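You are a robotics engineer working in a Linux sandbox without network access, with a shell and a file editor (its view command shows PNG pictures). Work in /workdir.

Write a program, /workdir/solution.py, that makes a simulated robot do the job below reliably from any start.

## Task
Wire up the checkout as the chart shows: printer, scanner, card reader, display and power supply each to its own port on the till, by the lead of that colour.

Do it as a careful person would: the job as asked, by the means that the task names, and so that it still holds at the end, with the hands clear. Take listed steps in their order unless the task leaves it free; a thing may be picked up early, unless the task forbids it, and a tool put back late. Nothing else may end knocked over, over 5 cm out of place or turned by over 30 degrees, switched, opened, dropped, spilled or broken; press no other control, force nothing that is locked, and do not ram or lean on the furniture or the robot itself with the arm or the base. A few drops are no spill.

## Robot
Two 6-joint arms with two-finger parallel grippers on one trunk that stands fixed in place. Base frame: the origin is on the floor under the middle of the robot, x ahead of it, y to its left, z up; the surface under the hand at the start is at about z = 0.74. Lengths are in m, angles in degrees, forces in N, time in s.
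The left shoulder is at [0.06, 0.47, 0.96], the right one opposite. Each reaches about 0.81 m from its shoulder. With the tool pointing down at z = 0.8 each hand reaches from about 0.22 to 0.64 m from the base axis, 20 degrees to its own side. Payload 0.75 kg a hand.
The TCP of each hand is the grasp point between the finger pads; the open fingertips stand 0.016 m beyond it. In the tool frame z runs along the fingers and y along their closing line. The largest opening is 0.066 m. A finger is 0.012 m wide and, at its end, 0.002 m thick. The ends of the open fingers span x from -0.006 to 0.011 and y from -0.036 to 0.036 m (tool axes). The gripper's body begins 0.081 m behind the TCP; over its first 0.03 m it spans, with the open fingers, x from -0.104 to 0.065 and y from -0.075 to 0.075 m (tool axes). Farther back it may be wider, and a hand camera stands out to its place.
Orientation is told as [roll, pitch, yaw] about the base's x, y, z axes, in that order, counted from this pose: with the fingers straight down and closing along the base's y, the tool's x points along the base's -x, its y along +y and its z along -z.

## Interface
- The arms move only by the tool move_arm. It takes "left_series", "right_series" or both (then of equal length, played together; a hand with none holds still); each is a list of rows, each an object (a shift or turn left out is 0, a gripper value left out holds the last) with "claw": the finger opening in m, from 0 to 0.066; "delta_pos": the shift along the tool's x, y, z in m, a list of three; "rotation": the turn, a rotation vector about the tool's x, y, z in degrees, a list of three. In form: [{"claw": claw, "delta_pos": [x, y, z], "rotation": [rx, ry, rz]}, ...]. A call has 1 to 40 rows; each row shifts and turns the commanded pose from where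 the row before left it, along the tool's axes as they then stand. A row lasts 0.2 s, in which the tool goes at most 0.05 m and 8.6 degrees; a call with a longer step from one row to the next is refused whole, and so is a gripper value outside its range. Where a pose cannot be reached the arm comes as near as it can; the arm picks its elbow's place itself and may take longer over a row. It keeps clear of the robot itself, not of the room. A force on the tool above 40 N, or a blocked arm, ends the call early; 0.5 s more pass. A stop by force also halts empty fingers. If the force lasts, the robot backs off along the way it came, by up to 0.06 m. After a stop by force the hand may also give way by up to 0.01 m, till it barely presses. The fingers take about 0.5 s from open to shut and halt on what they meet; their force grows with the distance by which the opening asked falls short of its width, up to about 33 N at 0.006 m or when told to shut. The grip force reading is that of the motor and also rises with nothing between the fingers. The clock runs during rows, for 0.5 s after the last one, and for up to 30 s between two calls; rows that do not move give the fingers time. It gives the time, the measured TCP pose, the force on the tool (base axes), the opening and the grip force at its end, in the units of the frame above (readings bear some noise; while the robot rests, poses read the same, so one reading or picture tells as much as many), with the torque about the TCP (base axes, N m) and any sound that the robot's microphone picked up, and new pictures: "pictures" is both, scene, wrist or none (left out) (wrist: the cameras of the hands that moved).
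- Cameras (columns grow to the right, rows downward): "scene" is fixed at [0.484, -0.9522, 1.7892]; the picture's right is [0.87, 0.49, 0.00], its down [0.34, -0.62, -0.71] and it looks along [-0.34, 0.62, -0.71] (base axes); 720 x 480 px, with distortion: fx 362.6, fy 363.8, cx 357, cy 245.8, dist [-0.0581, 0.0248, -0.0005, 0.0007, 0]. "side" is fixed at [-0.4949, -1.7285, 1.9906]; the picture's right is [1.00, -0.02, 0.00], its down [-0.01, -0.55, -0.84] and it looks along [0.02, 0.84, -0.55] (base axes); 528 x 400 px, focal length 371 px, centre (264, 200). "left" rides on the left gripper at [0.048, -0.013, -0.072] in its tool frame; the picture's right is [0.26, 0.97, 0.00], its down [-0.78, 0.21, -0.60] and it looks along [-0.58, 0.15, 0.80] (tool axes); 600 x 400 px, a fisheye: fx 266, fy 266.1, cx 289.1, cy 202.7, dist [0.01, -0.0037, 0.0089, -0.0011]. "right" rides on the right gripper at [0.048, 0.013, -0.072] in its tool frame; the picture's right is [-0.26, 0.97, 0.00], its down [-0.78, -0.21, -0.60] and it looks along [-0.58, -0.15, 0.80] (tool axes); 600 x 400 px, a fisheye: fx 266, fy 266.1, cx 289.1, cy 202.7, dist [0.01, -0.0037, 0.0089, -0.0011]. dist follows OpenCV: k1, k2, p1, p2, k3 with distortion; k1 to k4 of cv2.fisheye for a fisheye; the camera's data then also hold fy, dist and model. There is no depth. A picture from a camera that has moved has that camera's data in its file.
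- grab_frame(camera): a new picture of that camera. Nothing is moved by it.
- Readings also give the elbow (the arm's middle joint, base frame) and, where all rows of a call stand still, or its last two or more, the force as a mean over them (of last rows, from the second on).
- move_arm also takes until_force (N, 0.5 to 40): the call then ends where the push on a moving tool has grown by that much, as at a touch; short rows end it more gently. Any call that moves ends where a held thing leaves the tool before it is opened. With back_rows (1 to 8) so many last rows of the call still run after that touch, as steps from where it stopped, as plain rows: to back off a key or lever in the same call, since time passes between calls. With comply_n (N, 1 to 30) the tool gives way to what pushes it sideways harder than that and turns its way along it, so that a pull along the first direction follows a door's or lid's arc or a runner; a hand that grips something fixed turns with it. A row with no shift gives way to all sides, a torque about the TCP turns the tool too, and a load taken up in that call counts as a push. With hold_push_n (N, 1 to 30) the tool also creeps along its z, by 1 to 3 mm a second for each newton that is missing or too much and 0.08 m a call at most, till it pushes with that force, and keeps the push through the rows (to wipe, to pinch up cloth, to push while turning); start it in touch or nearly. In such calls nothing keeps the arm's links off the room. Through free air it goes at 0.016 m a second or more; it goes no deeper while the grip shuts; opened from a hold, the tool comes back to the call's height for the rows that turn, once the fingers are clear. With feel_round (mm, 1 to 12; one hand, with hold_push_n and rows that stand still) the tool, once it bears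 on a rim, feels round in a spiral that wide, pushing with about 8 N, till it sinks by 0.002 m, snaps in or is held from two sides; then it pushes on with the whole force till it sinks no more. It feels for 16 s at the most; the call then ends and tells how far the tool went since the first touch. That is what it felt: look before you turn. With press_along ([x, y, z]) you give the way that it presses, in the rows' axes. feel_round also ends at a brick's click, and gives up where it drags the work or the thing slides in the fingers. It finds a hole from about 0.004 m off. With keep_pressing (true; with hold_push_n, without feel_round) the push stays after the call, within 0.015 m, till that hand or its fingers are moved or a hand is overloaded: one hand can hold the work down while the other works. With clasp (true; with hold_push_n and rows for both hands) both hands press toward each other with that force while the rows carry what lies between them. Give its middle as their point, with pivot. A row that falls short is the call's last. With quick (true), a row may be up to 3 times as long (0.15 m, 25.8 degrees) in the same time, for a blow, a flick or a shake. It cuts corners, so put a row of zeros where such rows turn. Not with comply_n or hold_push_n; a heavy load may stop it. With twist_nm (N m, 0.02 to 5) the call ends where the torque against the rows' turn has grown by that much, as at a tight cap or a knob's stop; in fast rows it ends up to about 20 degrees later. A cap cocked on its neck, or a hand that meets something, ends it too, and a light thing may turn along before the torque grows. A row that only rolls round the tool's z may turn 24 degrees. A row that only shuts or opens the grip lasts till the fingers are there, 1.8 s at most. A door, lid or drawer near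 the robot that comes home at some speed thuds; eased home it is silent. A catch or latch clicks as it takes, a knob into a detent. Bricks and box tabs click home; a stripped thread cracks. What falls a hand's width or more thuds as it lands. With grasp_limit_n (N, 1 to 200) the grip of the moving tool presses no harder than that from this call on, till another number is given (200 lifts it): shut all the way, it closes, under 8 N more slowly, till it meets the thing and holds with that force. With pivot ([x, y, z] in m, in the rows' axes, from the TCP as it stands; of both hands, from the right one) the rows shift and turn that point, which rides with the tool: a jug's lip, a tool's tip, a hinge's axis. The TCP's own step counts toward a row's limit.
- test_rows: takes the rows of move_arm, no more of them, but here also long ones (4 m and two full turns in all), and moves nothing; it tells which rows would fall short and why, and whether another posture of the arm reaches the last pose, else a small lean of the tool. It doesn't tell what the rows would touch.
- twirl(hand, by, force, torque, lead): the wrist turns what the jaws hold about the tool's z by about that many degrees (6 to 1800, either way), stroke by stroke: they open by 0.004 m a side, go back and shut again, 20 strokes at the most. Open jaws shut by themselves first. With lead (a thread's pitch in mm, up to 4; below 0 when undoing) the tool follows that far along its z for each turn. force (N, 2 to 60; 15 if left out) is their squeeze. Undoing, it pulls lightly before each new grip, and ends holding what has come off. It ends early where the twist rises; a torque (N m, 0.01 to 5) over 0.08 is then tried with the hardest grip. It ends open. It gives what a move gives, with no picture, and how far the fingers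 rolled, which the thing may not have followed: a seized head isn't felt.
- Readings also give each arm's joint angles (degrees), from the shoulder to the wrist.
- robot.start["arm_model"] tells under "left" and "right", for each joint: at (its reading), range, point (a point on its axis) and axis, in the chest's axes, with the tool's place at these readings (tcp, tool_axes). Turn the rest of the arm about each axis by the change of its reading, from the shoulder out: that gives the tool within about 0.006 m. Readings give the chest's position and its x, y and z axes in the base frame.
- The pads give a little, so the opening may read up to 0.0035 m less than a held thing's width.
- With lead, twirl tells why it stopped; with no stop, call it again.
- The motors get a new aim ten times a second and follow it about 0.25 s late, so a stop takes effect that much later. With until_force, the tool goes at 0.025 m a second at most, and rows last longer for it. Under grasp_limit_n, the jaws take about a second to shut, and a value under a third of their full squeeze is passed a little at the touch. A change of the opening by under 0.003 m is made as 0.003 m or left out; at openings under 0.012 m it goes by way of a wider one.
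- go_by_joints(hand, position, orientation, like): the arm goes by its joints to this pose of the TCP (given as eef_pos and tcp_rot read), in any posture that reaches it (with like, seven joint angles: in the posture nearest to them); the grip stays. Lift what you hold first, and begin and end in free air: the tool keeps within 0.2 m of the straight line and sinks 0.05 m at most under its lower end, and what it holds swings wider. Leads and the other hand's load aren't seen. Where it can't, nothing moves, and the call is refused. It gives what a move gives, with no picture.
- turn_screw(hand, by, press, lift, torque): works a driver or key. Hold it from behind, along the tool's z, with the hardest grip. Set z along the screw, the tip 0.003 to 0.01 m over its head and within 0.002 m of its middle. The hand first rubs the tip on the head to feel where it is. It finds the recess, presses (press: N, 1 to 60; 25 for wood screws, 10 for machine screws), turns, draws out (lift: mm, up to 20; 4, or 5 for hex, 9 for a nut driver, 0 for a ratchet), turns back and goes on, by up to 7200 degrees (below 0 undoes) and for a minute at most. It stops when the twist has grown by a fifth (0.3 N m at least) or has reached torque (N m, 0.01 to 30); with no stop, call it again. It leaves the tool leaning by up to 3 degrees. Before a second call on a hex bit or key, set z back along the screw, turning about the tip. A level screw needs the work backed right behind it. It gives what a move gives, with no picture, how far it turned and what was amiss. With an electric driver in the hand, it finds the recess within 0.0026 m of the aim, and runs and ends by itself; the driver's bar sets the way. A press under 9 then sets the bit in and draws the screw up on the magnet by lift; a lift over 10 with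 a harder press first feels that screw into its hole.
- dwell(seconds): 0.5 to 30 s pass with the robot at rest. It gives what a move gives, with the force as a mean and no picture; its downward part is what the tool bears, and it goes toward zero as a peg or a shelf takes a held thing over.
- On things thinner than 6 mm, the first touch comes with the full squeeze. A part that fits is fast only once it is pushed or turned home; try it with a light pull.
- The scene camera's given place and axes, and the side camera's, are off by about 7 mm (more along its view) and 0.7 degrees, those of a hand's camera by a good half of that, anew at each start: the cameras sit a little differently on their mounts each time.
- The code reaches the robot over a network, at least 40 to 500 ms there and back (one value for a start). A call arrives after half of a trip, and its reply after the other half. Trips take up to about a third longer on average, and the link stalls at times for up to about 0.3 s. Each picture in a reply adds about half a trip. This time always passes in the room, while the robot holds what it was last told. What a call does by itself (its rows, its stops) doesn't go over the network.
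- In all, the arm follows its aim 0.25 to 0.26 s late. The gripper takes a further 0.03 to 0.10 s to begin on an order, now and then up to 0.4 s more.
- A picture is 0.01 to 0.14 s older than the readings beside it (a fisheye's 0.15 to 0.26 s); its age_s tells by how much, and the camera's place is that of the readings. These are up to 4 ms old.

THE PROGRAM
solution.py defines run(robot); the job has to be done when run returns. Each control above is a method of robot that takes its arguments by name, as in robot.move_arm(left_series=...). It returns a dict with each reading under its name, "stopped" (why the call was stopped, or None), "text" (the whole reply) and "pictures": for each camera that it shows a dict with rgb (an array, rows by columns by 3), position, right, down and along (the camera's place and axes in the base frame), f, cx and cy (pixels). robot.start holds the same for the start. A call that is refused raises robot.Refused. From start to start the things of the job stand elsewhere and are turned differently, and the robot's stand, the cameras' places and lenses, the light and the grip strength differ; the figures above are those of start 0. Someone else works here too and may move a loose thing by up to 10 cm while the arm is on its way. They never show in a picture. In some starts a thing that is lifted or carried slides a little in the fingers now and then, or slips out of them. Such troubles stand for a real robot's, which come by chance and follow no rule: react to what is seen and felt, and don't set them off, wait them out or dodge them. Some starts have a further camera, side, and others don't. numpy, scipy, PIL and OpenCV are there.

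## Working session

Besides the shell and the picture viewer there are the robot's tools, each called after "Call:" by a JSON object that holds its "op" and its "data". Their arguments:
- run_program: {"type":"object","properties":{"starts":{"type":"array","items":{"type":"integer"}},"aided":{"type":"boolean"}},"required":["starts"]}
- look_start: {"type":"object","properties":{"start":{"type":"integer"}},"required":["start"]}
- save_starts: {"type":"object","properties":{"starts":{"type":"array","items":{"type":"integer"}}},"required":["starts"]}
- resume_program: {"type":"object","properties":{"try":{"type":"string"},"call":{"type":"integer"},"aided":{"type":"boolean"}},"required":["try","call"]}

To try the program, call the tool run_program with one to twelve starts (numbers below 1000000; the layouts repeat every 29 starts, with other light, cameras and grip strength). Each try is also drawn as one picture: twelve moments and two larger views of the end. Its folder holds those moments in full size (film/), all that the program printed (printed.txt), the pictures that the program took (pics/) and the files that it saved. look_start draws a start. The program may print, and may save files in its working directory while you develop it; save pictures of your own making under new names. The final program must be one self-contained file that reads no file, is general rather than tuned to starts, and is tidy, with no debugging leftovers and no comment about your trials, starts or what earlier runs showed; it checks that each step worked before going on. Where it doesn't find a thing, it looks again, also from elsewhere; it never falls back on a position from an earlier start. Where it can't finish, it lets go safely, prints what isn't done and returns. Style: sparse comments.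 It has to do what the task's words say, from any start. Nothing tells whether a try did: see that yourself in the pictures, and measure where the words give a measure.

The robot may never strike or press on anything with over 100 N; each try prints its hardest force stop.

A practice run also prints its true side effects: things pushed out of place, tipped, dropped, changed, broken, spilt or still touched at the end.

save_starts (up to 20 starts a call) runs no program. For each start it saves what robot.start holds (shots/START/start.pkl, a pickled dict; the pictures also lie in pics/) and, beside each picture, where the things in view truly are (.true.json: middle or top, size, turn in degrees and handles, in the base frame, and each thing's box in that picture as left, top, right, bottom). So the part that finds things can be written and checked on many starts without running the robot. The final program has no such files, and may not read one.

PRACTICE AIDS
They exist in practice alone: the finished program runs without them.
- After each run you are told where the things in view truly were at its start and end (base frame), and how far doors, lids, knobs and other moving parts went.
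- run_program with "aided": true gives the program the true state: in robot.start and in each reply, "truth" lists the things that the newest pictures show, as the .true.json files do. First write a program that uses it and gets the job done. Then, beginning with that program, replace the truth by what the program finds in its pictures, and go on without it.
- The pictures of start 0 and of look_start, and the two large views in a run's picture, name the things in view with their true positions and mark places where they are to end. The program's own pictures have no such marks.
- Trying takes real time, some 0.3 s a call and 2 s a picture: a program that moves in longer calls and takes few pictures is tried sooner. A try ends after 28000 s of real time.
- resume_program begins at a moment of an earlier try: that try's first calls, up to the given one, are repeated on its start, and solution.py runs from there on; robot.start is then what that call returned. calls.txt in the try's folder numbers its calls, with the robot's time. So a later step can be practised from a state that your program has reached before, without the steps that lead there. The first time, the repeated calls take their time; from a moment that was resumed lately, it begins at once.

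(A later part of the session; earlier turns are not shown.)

```bash
cd /workdir && cat src/a_geom.py src/b_view.py
```

```text
"""Wires up the checkout: each lead is found, taken by its plugs and pushed into its two sockets.

All places are kept in the frame of the row of devices: its origin is on the table below the till's
middle port, x goes into the devices, y to the left and z up. The hand cameras measure that frame.
"""
from collections import namedtuple
from itertools import combinations, product

import cv2
import numpy as np
from scipy.optimize import least_squares
from scipy.spatial import ConvexHull
from scipy.spatial.transform import Rotation

MM, DEG = 1e-3, np.pi / 180
UNIT = np.array([MM] * 3 + [DEG] * 3)
DOWN = np.diag([-1.0, 1.0, -1.0])


# ---- Geometry ----

def frame(rotation=np.eye(3), position=(0, 0, 0)):
    pose = np.eye(4)
    pose[:3, :3], pose[:3, 3] = rotation, position
    return pose


def shift(x=0, y=0, z=0):
    return frame(position=(x, y, z))


def rot_x(a):
    c, s = np.cos(a), np.sin(a)
    return np.array([[1, 0, 0], [0, c, -s], [0, s, c]])


def rot_y(a):
    c, s = np.cos(a), np.sin(a)
    return np.array([[c, 0, s], [0, 1, 0], [-s, 0, c]])


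def rot_z(a):
    c, s = np.cos(a), np.sin(a)
    return np.array([[c, -s, 0], [s, c, 0], [0, 0, 1]])


def twist(v):
    return frame(cv2.Rodrigues(np.array(v[3:6], float))[0], v[:3])


def untwist(pose):
    return np.r_[pose[:3, 3], Rotation.from_matrix(pose[:3, :3]).as_rotvec()]


def inv(pose):
    return frame(pose[:3, :3].T, -pose[:3, :3].T @ pose[:3, 3])


def apply(pose, points):
    return np.asarray(points) @ pose[:3, :3].T + pose[:3, 3]


def unit(v):
    return v / (np.linalg.norm(v, axis=-1, keepdims=True) + 1e-12)


def orthonormal(columns):
    u, _, vt = np.linalg.svd(np.array(columns, float).T)
    return u @ vt


def hand_pose(position, pitch=0, yaw=0, lean=0):
    return frame(rot_z(yaw * DEG) @ rot_x(lean * DEG) @ rot_y(pitch * DEG) @ DOWN, position)


def hand_angles(pose):
    """The pitch, yaw and lean of hand_pose."""
    return Rotation.from_matrix(pose[:3, :3] @ DOWN).as_euler('ZXY', degrees=True)[[2, 0, 1]]


def heading(pose):
    return np.arctan2(pose[1, 0], pose[0, 0]) / DEG


def wrap(degrees):
    return (degrees + 180) % 360 - 180


def between(a, b, u):
    turn = untwist(inv(a) @ b) * [0, 0, 0, u, u, u]
    return frame((a @ twist(turn))[:3, :3], a[:3, 3] + u * (b[:3, 3] - a[:3, 3]))


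def lattice(*axes):
    return np.stack(np.meshgrid(*axes), -1).reshape(-1, len(axes))


def linearise(f, n):
    r = f(np.zeros(n))
    return r, np.stack([(f(step) - r) / 1e-3 for step in np.eye(n) * 1e-3], 1)


# ---- Kinematics (base frame; side is +1 for the left arm, -1 for the right) ----

UPPER_ARM, FOREARM, HAND = np.array([0.0596, 0, 0.3]), 0.3, 0.1998
LIMITS = np.array([[-175, -104, 2, -175, -105, -175], [175, 70, 178, 175, 126, 175]]) * DEG


def chain(side, q):
    """The tool's pose, and a point on each joint's axis with the axis."""
    shoulder = np.array([0.06, 0.47 * side, 0.96])
    r1 = rot_z(-side * q[0])
    r3 = r1 @ rot_y(q[1] + q[2])
    r4 = r3 @ rot_z(-side * q[3])
    r6 = r4 @ rot_y(q[4]) @ rot_z(-side * q[5])
    elbow = shoulder + r1 @ rot_y(q[1]) @ UPPER_ARM
    wrist = elbow + r3[:, 2] * FOREARM
    axes = [[0, 0, -side], r1[:, 1], r1[:, 1], -side * r3[:, 2], r4[:, 1], -side * r6[:, 2]]
    return frame(r6, wrist + r6[:, 2] * HAND), np.array([shoulder] * 2 + [elbow] + [wrist] * 3), np.array(axes)


def forward(side, q):
    return chain(side, q)[0]


def inverse(side, pose):
    """Joint angles for a pose; beyond its reach the arm is stretched toward it."""
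    w = pose[:3, 3] - pose[:3, 2] * HAND - [0.06, 0.47 * side, 0.96]
    upper, bend = np.linalg.norm(UPPER_ARM), np.arctan2(UPPER_ARM[0], UPPER_ARM[2])
    elbow = np.arccos(np.clip((w @ w - upper ** 2 - FOREARM ** 2) / (2 * upper * FOREARM), -1, 1))
    azimuth = np.arctan2(w[1], w[0])
    q2 = np.arctan2(np.hypot(w[0], w[1]), w[2]) - bend
    q2 -= np.arctan2(FOREARM * np.sin(elbow), upper + FOREARM * np.cos(elbow))
    m = (rot_z(azimuth) @ rot_y(q2 + elbow + bend)).T @ pose[:3, :3]
    return np.array([-side * azimuth, q2, elbow + bend, -side * np.arctan2(m[1, 2], m[0, 2]),
                     np.arccos(np.clip(m[2, 2], -1, 1)), -side * np.arctan2(m[2, 1], -m[2, 0])])


def jacobian(side, q, point):
    _, on_axis, axes = chain(side, q)
    return np.vstack([np.cross(axes, point - on_axis).T, axes.T])


def weight_torques(side, q):
    tool, on_axis, axes = chain(side, q)
    shoulder, elbow, wrist = on_axis[1:4]
    links = [(0.8, 0.3 * shoulder + 0.7 * elbow, 2), (0.7, 0.4 * elbow + 0.6 * wrist, 3),
             (0.65, wrist + 0.09 * tool[:3, 2] - 0.013 * tool[:3, 0], 6)]
    return sum(np.sum(np.cross(at - on_axis, [0, 0, -9.81 * mass]) * axes, 1) * (np.arange(6) < joints)
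               for mass, at, joints in links)


# ---- Pictures ----

def sample(image, uv):
    grid = uv.astype(np.float32).reshape(uv.shape[0], -1, 2)
    values = cv2.remap(image, grid, None, cv2.INTER_LINEAR, borderMode=cv2.BORDER_REPLICATE)
    return values.reshape(uv.shape[:-1] + image.shape[2:])


def blocked(planes, eye, rays, margin=0.0):
    """Which segments from eye to eye + ray pass through the convex solid with these planes."""
    slope = rays @ planes[:, :3].T
    at = (margin - planes[:, :3] @ eye - planes[:, 3]) / np.where(np.abs(slope) < 1e-12, 1e-12, slope)
    return np.where(slope < 0, at, 0).max(-1, initial=0) < np.where(slope > 0, at, 1).min(-1, initial=1)


# One finger in the tool frame (mm), with y counted from its pad.
BLADE = [(-0.65, 0, 15.3), (9, 0, 15.3), (8.6, 1.5, 16), (-0.65, 1.5, 15.3), (-26.1, 7, -54),
         (18, 21.8, -30), (18, 5, -30), (-24, 27, -54), (15, 7, -54)]
KNUCKLE = [(x, y, z) for y in (8, 29) for x, z in ((18, -32), (25, -39), (27, -50), (19, -90), (-24, -90), (-24, -52))]
FINGER = [ConvexHull(np.array(part) * MM).equations for part in (BLADE, KNUCKLE)]
FINGER_EDGES = [((-0.65, -0.09, 15.2), (-26.1, 6.98, -54), (-1, -1, 0), np.linspace(0.03, 0.9, 24)),
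                ((-0.65, -0.09, 15.2), (11, 0.08, 15.47), (0, -1, 1), np.linspace(0.2, 0.8, 5)),
                ((8.6, 0.96, 17.5), (18, 21.75, -30), (1, 1, 1), np.linspace(0.04, 0.6, 16))]


def best_peak(rise, steps, reach, trust=1.0):
    """The place and height of each row's best peak, favouring the middle."""
    a, b, c = rise[:, :-2], rise[:, 1:-1], rise[:, 2:]
    height = ((b >= a) & (b >= c)) * b * trust
    pick = np.arange(len(rise)), np.argmax(height * np.exp(-0.5 * (steps / reach) ** 2), 1)
    a, b, c = a[pick], b[pick], c[pick]
    return steps[pick[1]] + 0.5 * np.clip(0.5 * (a - c) / np.minimum(a - 2 * b + c, -1e-6), -1, 1), height[pick]


class Edges:
    """Points on edges, each with the edge's direction, its outward normal and the sign of its contrast."""

    def __init__(self, rows):
        self.at, self.along, self.out, self.sign = (np.array(column, float) for column in zip(*rows))


class View:
    """A hand camera's picture with the arm's state; camera is its pose in the row's frame."""

    def __init__(self, picture, arm):
        self.rgb = cv2.GaussianBlur(picture['rgb'].astype(np.float32), (0, 0), 0.7)
        self.grey = self.rgb.mean(2)
        self.focal = np.array([picture['f'], picture['fy']])
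        self.centre = np.array([picture['cx'], picture['cy']])
        self.lens = picture['dist']
        self.arm, self.q, self.reading, self.opening = arm, arm.q, arm.reading, arm.opening
        self.camera = arm.pose() @ arm.mount

    def pixels(self, points):
        radius = np.hypot(points[..., 0], points[..., 1]) + 1e-12
        angle = np.arctan2(radius, points[..., 2])
        a2, k = angle * angle, self.lens
        bent = angle * (1 + a2 * (k[0] + a2 * (k[1] + a2 * (k[2] + a2 * k[3]))))
        return points[..., :2] * (bent / radius)[..., None] * self.focal + self.centre

    def framed(self, uv, margin=6):
        inside = (uv > margin).all(-1) & (uv < np.array(self.grey.shape[::-1]) - 1 - margin).all(-1)
        return inside & (np.linalg.norm(uv - self.centre, axis=-1) < 290)

    def sees(self, points, margin=1.2 * MM):
        """Which points (camera frame) are in the picture and not behind a finger."""
        seen = self.framed(self.pixels(points))
        rays = points @ self.arm.mount[:3, :3].T
        for mirror in ([1, 1, 1], [1, -1, 1]):
            for part in FINGER:
                seen &= ~blocked(part, self.arm.mount[:3, 3] * mirror - [0, self.opening / 2, 0], rays * mirror, margin)
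        return seen

    def across(self, edges, pose, reach):
        """For a model at pose (camera frame): its pixels, normals, search lines, their steps, and pixels per mm."""
        uv = self.pixels(apply(pose, edges.at))
        along = unit(self.pixels(apply(pose, edges.at + 1e-4 * edges.along)) - uv)
        normal = along[:, ::-1] * [1, -1]
        scale = np.sum(normal * (self.pixels(apply(pose, edges.at + MM * edges.out)) - uv), 1)
        normal *= np.sign(scale)[:, None]
        steps = np.arange(-reach, reach + 0.01, 0.5)
        grid = uv[:, None, None] + steps[:, None, None] * normal[:, None, None] + [[-1], [0], [1]] * along[:, None, None]
        return uv, normal, grid, steps, np.abs(scale)

    def find_edges(self, edges, pose, reach):
        """Where the model's edges are found in the picture, their normals, strengths and pixels per mm."""
        uv, normal, grid, steps, scale = self.across(edges, pose, reach + 1)
        profile = sample(self.grey, grid).mean(2)
        offset, strength = best_peak((profile[:, 2:] - profile[:, :-2]) * edges.sign[:, None], steps[2:-2], reach)
        return uv + offset[:, None] * normal, normal, strength, scale

    def misfit(self, points, found, normal):
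        return np.sum((self.pixels(points) - found) * normal, 1)


def robust_fit(residuals, x, spread, scale):
    """Gauss-Newton steps with Cauchy weights and a prior about zero. Gives x, the misfits and their information."""
    for _ in range(4):
        r, jac = linearise(lambda d: residuals(x + d), len(x))
        weighted = jac.T / (scale ** 2 + r ** 2)
        x = x - np.linalg.solve(weighted @ jac + np.diag(spread ** -2.0), weighted @ r + x / spread ** 2)
    return x, residuals(x), weighted @ jac


def fit_mount(views, guess):
    """The camera's true place on the hand, from the outlines of the fingers."""
    models = [Edges([((np.add(a, np.subtract(b, a) * u) * MM + [0, view.opening / 2, 0]) * mirror,
                      unit(np.subtract(b, a)) * mirror, np.multiply(out, mirror), 1)
                     for mirror in ([1, 1, 1], [1, -1, 1]) for a, b, out, us in FINGER_EDGES for u in us])
              for view in views]
    x = np.zeros(6)
    for reach in (30, 20, 12, 8, 5, 3, 3):
        found = []
        for view, edges in zip(views, models):
            uv, normal, strength, _ = view.find_edges(edges, inv(guess @ twist(x * UNIT)), reach)
            far_side = (edges.at[:, 1] * guess[1, 3] > 0) & (edges.out[:, 0] <= 0) & (view.opening < 0.03)
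            use = (strength > 8) & view.framed(uv) & ~far_side
            found.append((view, edges.at[use], uv[use], normal[use]))
        x, r, _ = robust_fit(lambda x: np.concatenate([view.misfit(apply(inv(guess @ twist(x * UNIT)), at), uv, normal)
                                                       for view, at, uv, normal in found]),
                             x, np.array([2.5, 2.5, 5, 0.3, 0.3, 0.3]), max(reach / 10, 0.3))
    return guess @ twist(x * UNIT), np.sum(np.abs(r) < 0.5) / sum(len(edges.at) for edges in models)
```

```bash
cd /workdir && cat src/c_row.py src/c_zplug.py
```

```text
# ---- The row of devices ----

# The sockets from left to right (printer, scanner, the till's five, card reader, display, power supply),
# each with the lead that the chart gives it.
SOCKET_Y = np.array([345, 195, 90, 45, 0, -45, -90, -185, -290, -385]) * MM
SOCKET_LEAD = ['grey', 'red', 'grey', 'red', 'blue', 'yellow', 'black', 'blue', 'yellow', 'black']
SOCKET_Z = 40 * MM
PALE_DEVICES = (0, 8)
HOLE = {'grey': (6.72, 2.88), 'red': (6.72, 2.88), 'blue': (6.62, 4.53), 'yellow': (7.63, 2.88), 'black': (3.06, 3.06)}
DARK_FEET = ((195, 33), (0, 118), (-185, 35), (-385, 28))


def row_edges():
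    rows = []
    for k, y in enumerate(SOCKET_Y / MM):
        plate, (a, b) = 1 if k in PALE_DEVICES else -1, HOLE[SOCKET_LEAD[k]]
        for s in (1, -1):
            rows += [((0, y + u, 40.1 + 9.65 * s), (0, 1, 0), (0, 0, s), plate) for u in np.linspace(-12, 12, 7)]
            rows += [((0, y + 15.1 * s, 40 + u), (0, 0, 1), (0, s, 0), plate) for u in (-6, -2, 2, 6)]
            if a > b:
                rows += [((0, y + u * a, 40 + b * s), (0, 1, 0), (0, 0, s), 1) for u in (-0.45, 0, 0.45)]
                rows += [((0, y + a * s, 40), (0, 0, 1), (0, s, 0), 1)]
            else:
                rows += [((0, y + a * s * c, 40 + a * s * n), (0, -n, c), (0, s * c, s * n), 1)
                         for c, n in ((1, 0), (0.707, 0.707), (0, 1), (-0.707, 0.707))]
    for y, half in DARK_FEET:
        rows += [((1.6, y + u, 1), (0, 1, 0), (0, 0, -1), 1) for u in np.linspace(6 - half, half - 6, half // 5)]
    return Edges([(np.array(at) * MM, *rest) for at, *rest in rows])


ROW = row_edges()


def track_row(view, camera, spread, reaches, hidden=None):
    """Refines the camera's pose on the row's edges. Gives it, its information, and the edges met and looked for."""
    x = np.zeros(6)
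    for reach in reaches:
        to_camera = inv(camera @ twist(x * UNIT))
        uv, normal, strength, scale = view.find_edges(ROW, to_camera, reach)
        visible = view.sees(apply(to_camera, ROW.at)) & (scale > 0.55)
        if hidden:
            visible &= ~hidden(apply(to_camera, ROW.at))
        use = visible & (strength > 3)
        if use.sum() < 12:
            return camera, np.zeros((6, 6)), 0, max(visible.sum(), 1)
        x, r, information = robust_fit(
            lambda x: view.misfit(apply(inv(camera @ twist(x * UNIT)), ROW.at[use]), uv[use], normal[use]),
            x, spread, max(reach / 8, 0.25))
    return camera @ twist(x * UNIT), information, np.sum(np.abs(r) < 0.6), visible.sum()


def search_row(view, camera, span):
    """The shift of the camera, within span (mm), at which the row's edges show best."""
    use = view.sees(apply(inv(camera), ROW.at))
    if use.sum() < 12:
        return camera
    axes = [np.arange(-s, s + 0.1, step) * MM for s, step in zip(span, (3, 1.5, 1.5))]
    shifts = np.stack(np.meshgrid(*axes), -1).reshape(-1, 1, 3)
    a, b = (sample(view.grey, view.pixels(apply(inv(camera), ROW.at[use] + s * ROW.out[use] - shifts)))
            for s in (1.3 * MM, -1.3 * MM))
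    score = np.tanh((a - b) * ROW.sign[use] / (0.15 * (a + b) + 2)).sum(1)
    return shift(*shifts[score.argmax(), 0]) @ camera


def plate_peaks(view):
    """Likely socket plates: their (y, z) on the assumed front of the row, their pixels and their scores."""
    y, z = np.meshgrid(view.camera[1, 3] + 0.3 - np.arange(600) * MM, 0.12 - np.arange(170) * MM)
    points = apply(inv(view.camera), np.stack([0 * y, y, z], -1))
    uv = view.pixels(points)
    image = np.log(sample(view.grey, uv) + 8)
    best = np.full(image.shape, -1, np.float32)
    for size in (0.68, 0.76, 0.85, 0.95, 1.07, 1.2, 1.35, 1.5):
        a, b = int(21 * size), int(15 * size)
        u, v = np.abs(np.meshgrid(np.arange(-a, a + 1) / size, np.arange(-b, b + 1) / size))
        plate = cv2.GaussianBlur(((u < 15) & (v < 10)) - 0.7 * ((u < 5.5) & (v < 2.8)), (0, 0), 1)
        padded = cv2.copyMakeBorder(image, b, b, a, a, cv2.BORDER_REPLICATE)
        best = np.maximum(best, cv2.matchTemplate(padded, plate.astype(np.float32), cv2.TM_CCOEFF_NORMED))
    window = np.ones((15, 25))
    best[cv2.erode(view.sees(points).astype(np.uint8), window) == 0] = -1
    i, j = np.nonzero((best == cv2.dilate(best, window)) & (best > 0.5))
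    top = np.argsort(-best[i, j])[:14]
    i, j = i[top], j[top]
    return np.c_[y[i, j], z[i, j]], uv[i, j], best[i, j]


def lock_row(view):
    """The camera's pose from the plates in a picture of the till, when the row's place is only roughly known."""
    places, uv, scores = plate_peaks(view)
    places = places - [view.camera[1, 3], 0]
    matches = {}
    for three in combinations(np.argsort(-places[:, 0]), 3):
        y, z = places[list(three)].T
        gaps = -np.diff(y)
        if gaps.min() < 0.025 or gaps.max() > 0.075 or abs(z[1] - np.interp(-y[1], -y[::2], z[::2])) > 0.003:
            continue
        for first in (2, 3, 4):
            pairs = dict(zip(range(first, first + 3), three))
            for grown in (0.06, 0.11, 0.16):
                known, (y, z) = SOCKET_Y[list(pairs)], places[list(pairs.values())].T
                terms = np.vstack([np.c_[known, np.ones(len(y)), -known * y], [0, 0, 0.0015]])
                h = np.linalg.lstsq(terms, np.r_[y, 0], rcond=None)[0]
                want_y = (h[0] * SOCKET_Y + h[1]) / (1 + h[2] * SOCKET_Y)
                want_z = np.c_[want_y, np.ones(10)] @ np.linalg.lstsq(np.c_[y, np.ones(len(y))], z, rcond=None)[0]
                for k in set(range(10)) - set(pairs) - set(PALE_DEVICES):
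                    gap = np.abs(known - SOCKET_Y[k]).min()
                    off = np.hypot(places[:, 0] - want_y[k], 1.5 * (places[:, 1] - want_z[k]))
                    if gap < grown and off.min() < 0.003 + 0.1 * gap:
                        pairs[k] = off.argmin()
            matches[tuple(sorted(pairs.items()))] = scores[list(pairs.values())].sum()
    best = None, 0
    for pairs in sorted(matches, key=matches.get)[-3:]:
        sockets, peaks = np.array(pairs).T
        points = np.c_[0 * sockets, SOCKET_Y[sockets], SOCKET_Z + 0 * sockets]
        start = view.camera[:3, 3] * [1, 0, 1] + [0, np.mean(SOCKET_Y[sockets] - places[peaks, 0]), 0]

        def camera(x):
            return frame((twist(x) @ view.camera)[:3, :3], start + x[:3])

        fit = least_squares(lambda x: np.r_[(view.pixels(apply(inv(camera(x)), points)) - uv[peaks]).ravel(),
                                            x / [0.05, 0.1, 0.008, 0.07, 0.06, 0.08]], np.zeros(6))
        pose, _, met, sought = track_row(view, camera(fit.x), np.array([15.0] * 3 + [4] * 3), (4, 3, 2))
        if met > max(best[1], 0.75 * sought, 110):
            best = pose, met
    return best[0]


# ---- Plugs ----

# In mm: the body's length, half width, half height and corner radius; the nose's length, half width and
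# half height; the strain relief's length and end radii. A plug's frame sits at the foot of its nose, x forward.
SHAPES = {'grey': (30.2, 8.4, 5, 2.7, 8.8, 6.15, 1.1, 10, 4.2, 2.8),
          'red': (30.4, 8.5, 5.05, 2.9, 8.8, 6.15, 1.1, 10, 4.2, 2.9),
          'blue': (29.9, 7.5, 6.55, 2.3, 11.4, 5.95, 3.95, 10, 4.1, 2.9),
          'yellow': (29.9, 10.4, 5.55, 2.45, 8.4, 7.15, 1.5, 10, 4.1, 2.8),
          'black': (29.7, 5.85, 6, 2.1, 9.9, 2.6, 2.6, 10, 4.2, 2.8)}


def box_planes(centre, half):
    return np.c_[np.vstack([np.eye(3), -np.eye(3)]), np.r_[-np.add(centre, half), np.subtract(centre, half)]]


def box_outline(centre, half, radius, eye, counts):
    """Rows of (point, direction, normal) on the outline of a rounded box as seen from eye."""
    inner, rows = np.subtract(half, radius), []
    for axis, along in enumerate(np.eye(3)):
        others = [k for k in range(3) if k != axis]
        for signs in ((1, 1), (1, -1), (-1, 1), (-1, -1)):
            middle = np.array(centre, float)
            middle[others] += inner[others] * signs
            out = unit(np.cross(along, middle - eye))
            out *= np.sign(out[others] @ signs)
            if (out[others] * signs >= 0).all():
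                rows += [(middle + radius * out + along * inner[axis] * ((2 * k + 1) / counts[axis] - 1) * 0.95, along, out)
                         for k in range(counts[axis])]
    return rows


class Shape:
    def __init__(self, colour, sizes):
        self.colour = colour
        self.length, self.half_width, self.half_height, self.radius, self.nose, *rest = np.array(sizes) * MM
        self.nose_half, self.relief, self.relief_radii = rest[:2], rest[2], rest[3:]
        self.centre, self.half = (-self.length / 2, 0, 0), np.array([self.length / 2, self.half_width, self.half_height])
        self.body = box_planes(self.centre, self.half)
        self.whole = box_planes((-0.018, 0, 0), self.half + [0.014, 0.002, 0.002])

    def outline(self, eye):
        """The plug's outline as seen from eye; the sign is -1 on the plastic and 0 on the metal."""
        body = box_outline(self.centre, self.half, self.radius, eye, (12, 8, 3))
        round_nose = self.nose_half[0] == self.nose_half[1]
        nose = box_outline((self.nose / 2, 0, 0), (self.nose / 2, *self.nose_half), 0.999 * self.nose_half[0] * round_nose,
                           eye, (3, 1, 0) if round_nose else (4, 6, 1))
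        relief = []
        for u in np.linspace(0.15, 0.85, 5):
            middle = np.array([-self.length - u * self.relief, 0, 0])
            out = unit(np.cross([1, 0, 0], middle - eye))
            relief += [(middle + s * out * np.interp(u, (0, 1), self.relief_radii), (1, 0, 0), s * out) for s in (1, -1)]
        edges = Edges([(*row, -1) for row in body + relief] + [(*row, 0) for row in nose])
        part = np.repeat([0, 1, 2], [len(body), len(relief), len(nose)])
        rays = edges.at - eye
        cone = box_planes((-self.length - self.relief, 0, 0), (self.relief, 3.6 * MM, 3 * MM))
        edges.clear = ~np.choose(part, [blocked(cone, eye, 2 * rays), blocked(self.body, eye, 2 * rays, 0.3 * MM),
                                        blocked(self.body, eye, 2 * rays, 0.1 * MM)])
        return edges


PLUGS = {colour: Shape(colour, sizes) for colour, sizes in SHAPES.items()}
TABLE = np.stack(np.meshgrid(np.arange(-0.25, -0.02, 0.01), np.arange(-0.5, 0.5, 0.01), 0), -1).reshape(-1, 3)


def likeness(view, colour):
    """How much each pixel looks like a lead of this colour: about 0 for the bare table, 1 for the lead."""
    points = apply(inv(view.camera), TABLE)
    points = points[view.sees(points)]
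    points = points[np.argsort(np.linalg.norm(points, axis=1))[:500]]
    white = np.median(sample(view.rgb, view.pixels(points))[:], 0) if len(points) else np.full(3, view.grey.mean())
    red, green, blue = np.moveaxis(view.rgb / white.astype(np.float32), -1, 0)
    value = np.maximum(np.maximum(red, green), blue) + 0.03
    if colour == 'grey':
        tint = cv2.GaussianBlur((blue - (red + green) / 2) / value / 0.055, (0, 0), 0.7)
        plain = np.clip((value - 0.22) / 0.12, 0, 1) * np.clip(3 - np.abs(red - green) / value / 0.03, 0, 1)
        return np.clip(np.minimum(tint, 4.5 - tint), -0.3, 1.2) * plain
    if colour == 'black':
        return np.clip((0.7 - value) / 0.35, 0, 1) * np.clip(2 - np.ptp([red, green, blue], axis=0) / 0.08, 0, 1)
    lead = {'red': red - 1.6 * green, 'yellow': np.minimum(0.8 * red, green) - blue, 'blue': blue - green}[colour]
    return np.clip(lead / value / 0.3, 0, 1)


def plug_edges(view, like, edges, pose, reach, faint):
    """Like View.find_edges, for colour edges at which the likeness falls off outward."""
    uv, normal, grid, steps, _ = view.across(edges, pose, reach + 2)
    colours, alike = sample(view.rgb, grid).mean(2), sample(like, grid).mean(2)
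    rise = np.linalg.norm(colours[:, 2:] - colours[:, :-2], axis=-1)
    plastic = edges.sign[:, None] < 0
    if faint:
        rise = np.where(plastic, 0.4 * rise + 60 * (alike[:, :-2] - alike[:, 2:]), rise)
    fall = np.where(plastic, np.clip(2 * (alike[:, :-8] - alike[:, 8:]), 0, 1), 1)
    offset, strength = best_peak(rise[:, 2:-2], steps[4:-4], reach, fall)
    return uv + offset[:, None] * normal, normal, strength


def track_plug(view, like, shape, pose, spread, reaches=(5, 3, 2)):
    """Refines a plug's pose (camera frame) on its outline. Gives it, and the edges met and looked for."""
    x, middle = np.zeros(6), shift(-shape.length / 2)
    before, after = pose @ middle, inv(middle)
    for reach in reaches:
        pose = before @ twist(x * UNIT) @ after
        edges = shape.outline(inv(pose)[:3, 3])
        uv, normal, strength = plug_edges(view, like, edges, pose, reach, shape.colour == 'grey')
        visible = edges.clear & view.sees(apply(pose, edges.at), 0.2 * MM)
        use = visible & (strength > 4)
        if use.sum() < 12:
            return pose, 0, max(visible.sum(), 1)
        x, r, _ = robust_fit(
            lambda x: view.misfit(apply(before @ twist(x * UNIT) @ after, edges.at[use]), uv[use], normal[use]),
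            x, spread, max(reach / 6, 0.4))
    return before @ twist(x * UNIT) @ after, np.sum(np.abs(r) < 0.9), visible.sum()


def search_plug(view, like, shape, pose, shifts, turns):
    """Among turns (twists about its middle) and shifts of a pose (camera frame), where a plug shows best."""
    middle, best = shift(-shape.length / 2), (-np.inf, pose)
    gap = 2 * np.linalg.norm(pose[:3, 3]) / view.focal[0]
    for turn in turns:
        turned = pose @ middle @ twist(turn) @ inv(middle)
        edges = shape.outline(inv(turned)[:3, 3])
        use = edges.clear & (edges.sign < 0)
        inner, outer = (sample(like, view.pixels(apply(turned, edges.at[use] + s * edges.out[use] + shifts[:, None])))
                        for s in (-gap, gap))
        score = (inner - outer).mean(1)
        if score.max() > best[0]:
            best = score.max(), turned @ shift(*shifts[score.argmax()])
    return best
```

```bash
cd /workdir && cat src/d_arm.py src/d_find.py
```

```text
# ---- The arms ----

COMPLIANCE = np.array([0.8, 0.17, 0.24, 0.7, 0.36, 4]) * DEG
LONGEST_LAG = 0.075

# The devices as boxes: front x, middle y, half width, height.
DEVICES = np.array([(0, 345, 57, 100), (20, 345, 50, 140), (0, 195, 34, 67), (8, 195, 35, 140), (0, 0, 119, 67),
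                    (0, -185, 36, 80), (30, -185, 36, 125), (0, -290, 37, 67), (40, -290, 75, 225),
                    (0, -385, 29, 67)]) * MM
FINGER_SKIN = np.vstack([np.linspace(a, b, 6) for line in ([(-1, 2, 15), (-24, 27, -54), (-24, 42, -81)],
                                                           [(9, 2, 16), (18, 22, -30), (27, 29, -45), (19, 42, -81)])
                         for a, b in zip(line, line[1:])]) * MM
HAND_SKIN = np.array([(30, 52, -81), (-30, 52, -81), (-65, 40, -81), (-104, 35, -81), (-104, 0, -81), (65, 30, -65)]) * MM


def clearance(pose, opening, boxes=DEVICES):
    """How far the hand stays from the boxes."""
    half = np.vstack([FINGER_SKIN + [0, opening / 2, 0], HAND_SKIN])
    x, y, z = apply(pose, np.vstack([half, half * [1, -1, 1]])).T[:, :, None]
    return np.maximum.reduce([boxes[:, 0] - x, np.abs(y - boxes[:, 1]) - boxes[:, 2], z - boxes[:, 3]]).min()


class Trouble(Exception):
    """A step did not work."""


class Arm:
    """One arm. The motors' readings are corrected by what its camera has measured."""

    def __init__(self, robot, name, side, sounds):
        self.robot, self.name, self.side, self.sounds = robot, name, side, sounds
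        self.mount = frame(orthonormal([[0.2567 * side, 0.9665, 0], [-0.776, 0.2062 * side, -0.596],
                                        [-0.5761, 0.1529 * side, 0.803]]), [0.0482, -0.0129 * side, -0.0728])
        self.row = shift(0.495, 0.035, 0.74)
        self.zeros, self.flange, self.trim = np.zeros(6), np.eye(4), np.eye(4)
        self.take(robot.start)
        self.command, self.lead = self.reading, np.zeros(6)
        self.shape = self.held = None

    def take(self, reply):
        turn = Rotation.from_euler('xyz', reply[self.name + '_tcp_rot'], degrees=True).as_matrix()
        self.reading = frame(turn @ DOWN, reply[self.name + '_eef_pos'])
        self.q = np.delete(reply[self.name + '_joint angles'], 2) * DEG
        self.opening = reply[self.name + '_opening']
        self.force = np.array(reply[self.name + '_wrist_force'])
        self.sounds += [sound for sound in ('snap', 'pop') if sound in str(reply.get('heard'))]

    def corrected(self, q, reading, zeros):
        return forward(self.side, q + zeros) @ inv(forward(self.side, q)) @ reading

    def pose(self):
        return inv(self.row) @ self.corrected(self.q, self.reading, self.zeros) @ self.flange @ self.trim

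    def joints_for(self, pose):
        return inverse(self.side, self.row @ pose @ inv(self.flange @ self.trim)) - self.zeros

    def margins(self, pose):
        """The room that a pose leaves to the stretched elbow, the straight wrist and the roll's stop; 1 is plenty."""
        q = self.joints_for(pose) / DEG
        return (q[2] - 26) / 25, min((q[4] - 12) / 15, (115 - abs(q[3])) / 20), (168 - abs(q[5])) / 15

    def ease(self, *poses):
        return min(min(1, *self.margins(pose)) for pose in poses)

    def sag(self, q):
        """How far each joint hangs off its aim, and the half width of its friction's dead band."""
        load = weight_torques(self.side, q)
        hang = load * [0, 0.165, 0.12, 0.6, 0.6, 0]
        band = np.abs(load) * [0, 0.135, 0.17, 0, 0, 0] + [0.12, 0, 0, 0.2, 0.2, 0.1]
        return hang * DEG, band * DEG

    def play(self, rows, **options):
        reply = self.robot.move_arm(**{self.name + '_series': rows}, **options)
        self.take(reply)
        if reply['stopped']:
            self.command = forward(self.side, self.q - self.sag(self.q)[0])
            raise Trouble(reply['stopped'])
        return reply

    def send(self, aims, claw=None):
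        """Plays joint aims as rows; long steps are split."""
        rows = []
        for q in aims:
            target = forward(self.side, q)
            step = untwist(inv(self.command) @ target)
            parts = int(max(np.linalg.norm(step[:3]) / 0.048, np.linalg.norm(step[3:]) / (8.3 * DEG))) + 1
            for pose in [between(self.command, target, (i + 1) / parts) for i in range(parts)]:
                step, self.command = untwist(inv(self.command) @ pose), pose
                rows.append({'delta_pos': step[:3].tolist(), 'rotation': (step[3:] / DEG).tolist()})
        if claw is not None:
            rows[0]['claw'] = float(claw)
        for first in range(0, len(rows), 40):
            self.play(rows[first:first + 40])

    def jump(self, pose):
        """Goes by the joints, through free air; this also fixes the commanded pose."""
        q = self.joints_for(pose)
        target = forward(self.side, q - self.sag(q)[0])
        angles = Rotation.from_matrix(target[:3, :3] @ DOWN).as_euler('xyz', degrees=True)
        self.take(self.robot.go_by_joints(hand=self.name, position=target[:3, 3].tolist(), orientation=angles.tolist(),
                                          like=np.insert(q / DEG, 2, 0).tolist()))
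        self.command = target

    def follow(self, poses, claw=None):
        """One row to each pose, leading every joint by its friction, and then letting it rest."""
        aims, way, before = [], np.zeros(6), self.q
        for q in map(self.joints_for, poses):
            hang, band = self.sag(q)
            way = np.clip(way + (q - before) / (0.15 * DEG), -1, 1)
            aims.append(q - hang + way * band)
            before = q
        self.send(aims + [aims[-1], q - hang], claw)

    def line(self, start, goal, step):
        gap = untwist(inv(start) @ goal)
        count = int(max(np.linalg.norm(gap[:3]) / step, np.linalg.norm(gap[3:]) / (7.5 * DEG))) + 1
        return [between(start, goal, (i + 1) / count) for i in range(count)]

    def move(self, goal, step=0.04, claw=None):
        self.follow(self.line(self.pose(), goal, step), claw)

    def spelled(self, pose):
        """Position and angles of a pose, with the yaw counted the way round that the roll joint takes."""
        q, (pitch, yaw, lean) = self.joints_for(pose), hand_angles(pose)
        rolled = self.side * (q[5] + q[3] * np.cos(q[4]) - q[0]) / DEG
        return np.r_[pose[:3, 3], pitch, rolled + wrap(yaw - rolled), lean]

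    def travel(self, goal, step=0.04, claw=None):
        """Goes to goal on a way that is bent to stay in easy reach and clear of the devices."""
        first, last = self.spelled(self.pose()), self.spelled(goal)
        count = int(max(np.linalg.norm((last - first)[:3]) / step, np.linalg.norm((last - first)[3:]) / 7)) + 1
        shoulder = apply(inv(self.row), [0.06, 0.47 * self.side, 0.96])
        room = 0.012 if self.shape is None else 0.035
        path = []
        for way in np.linspace(first, last, count + 1)[1:-1]:
            for _ in range(60):
                pose = hand_pose(way[:3], *way[3:])
                elbow, wrist, _ = self.margins(pose)
                if elbow < -0.1:
                    way[:2] += 3 * MM * unit(shoulder[:2] - way[:2])
                elif wrist < 0.1 and way[3] < 15:
                    way[3] += 1
                elif clearance(pose, max(self.opening, claw or 0)) < room:
                    way[0] -= 3 * MM
                else:
                    break
            path.append(pose)
        self.follow(path + [goal], claw)

    def pressing_aim(self, pose, point, force):
        q = self.joints_for(pose)
        torques = jacobian(self.side, q, (self.row @ pose @ point)[:3, 3])[:3].T @ self.row[:3, :3] @ force
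        return q - self.sag(q)[0] + self.lead + COMPLIANCE * torques

    def advance(self, pose, point, force=(0, 0, 0)):
        """One step to pose, pressing with a point of the hand. The joints keep the lead that they have needed.

        A command far ahead of the hand counts as a blocked arm, so a hard push leans toward the arm's stiff direction.
        """
        force = np.array(force, float)
        for _ in range(60):
            aim = self.pressing_aim(pose, point, force)
            if np.linalg.norm((forward(self.side, aim) - self.reading)[:3, 3]) < LONGEST_LAG:
                break
            force -= np.sign(force[0]) * np.array([0.1, 0.3 * self.side, 0])
        self.send([aim, aim])
        return force

    def learn(self, pose, gain):
        self.lead += gain * (self.joints_for(pose) - self.joints_for(self.pose()))

    def grip(self, claw):
        self.play([{'claw': float(claw)}])

    def look(self):
        return View(self.play([{}], pictures='wrist')['pictures'][self.name], self)


def calibrate(arms, sightings):
    """Fits the row's place and each arm's true joint zeros to the camera poses that the row has shown."""
    spread = np.r_[50, 100, 2, 3, np.tile([1.2, 0.5, 0.5, 3, 2, 2.5, 0.7, 0.7, 0.8, 0.2, 0.2, 0.1], len(arms))]

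    def unpack(x):
        row = frame(rot_z(x[3] * DEG), x[:3] * MM + [0.495, 0.035, 0.74])
        return row, {arm: (part[:6] * DEG, twist(part[6:] * UNIT)) for arm, part in zip(arms, x[4:].reshape(-1, 12))}

    def residuals(x):
        row, parts = unpack(x)
        out = [x / spread]
        for view, weight in sightings:
            zeros, flange = parts[view.arm]
            camera = view.arm.corrected(view.q, view.reading, zeros) @ flange @ view.arm.mount
            out.append(weight @ (untwist(inv(row @ view.camera) @ camera) / UNIT))
        return np.concatenate(out)

    x = np.zeros(len(spread))
    for step in range(5):
        r, jac = linearise(lambda d: residuals(x + d), len(x))
        misfit = np.sum(r[len(x):].reshape(-1, 6) ** 2, 1)
        weight = np.r_[np.ones(len(x)), np.repeat(1 / (1 + misfit / 20 * (step > 1)), 6)]
        x -= np.linalg.solve(jac.T * weight @ jac, jac.T * weight @ r)
    row, parts = unpack(x)
    for arm in arms:
        arm.row, (arm.zeros, arm.flange), arm.trim = row, parts[arm], np.eye(4)
    return misfit


# ---- Loose plugs ----

def plug_zones(shape):
    """Points on a plug's body, beside its two flanks, before its front and on its tail."""
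    along, width = -shape.length * np.linspace(0.1, 0.9, 7), shape.half_width
    flank = lattice(along, width + np.array([2.5, 4]) * MM, [0])
    return (lattice(along, np.array([-1, 0, 1]) * (width - 2 * MM), [0]), flank, flank * [1, -1, 1],
            lattice(np.array([5, 9, 13]) * MM, np.array([-3, 0, 3]) * MM, [0]),
            lattice(-shape.length - np.array([2, 5, 8, 11, 14]) * MM, [0], [0]))


def from_above(view, image, height, solids):
    """The image laid on a level plane near the camera: its points, values and where the plane is in sight."""
    eye = view.camera[:3, 3]
    x, y = np.meshgrid(np.arange(-0.3, 0.12, 1.5 * MM), eye[1] + np.arange(-0.21, 0.21, 1.5 * MM))
    points = np.stack([x, y, height + 0 * x], -1)
    in_camera = apply(inv(view.camera), points)
    seen = view.sees(in_camera[::2, ::2]) & (np.linalg.norm(in_camera[::2, ::2], axis=-1) < 0.42)
    for solid in solids:
        seen &= ~blocked(solid, eye, points[::2, ::2] - eye)
    seen = cv2.resize(seen.astype(np.uint8), x.shape[::-1], interpolation=cv2.INTER_NEAREST)
    return points, sample(image, view.pixels(in_camera)), seen


def spot_plugs(view, shape, solids):
    """The plugs of this colour that lie in the picture, each with how well it shows."""
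    return []


def clutter(view, solids):
    """A function that tells for points on the table whether something lies there."""
    points, rgb, seen = from_above(view, view.rgb, 2 * MM, solids)
    ground = cv2.medianBlur(rgb.clip(0, 255).astype(np.uint8), 41).astype(np.float32)
    taken = np.clip(np.abs(rgb / (ground + 1) - 1).max(-1) / 0.08 - 0.5, 0, 1)
    taken[ground.mean(-1) < 0.6 * np.median(ground[seen > 0])] = 1
    taken = np.where(seen, taken, 0.3).astype(np.float32)
    return lambda at: sample(taken, (at[..., :2] - points[0, 0, :2]) / (1.5 * MM))
```

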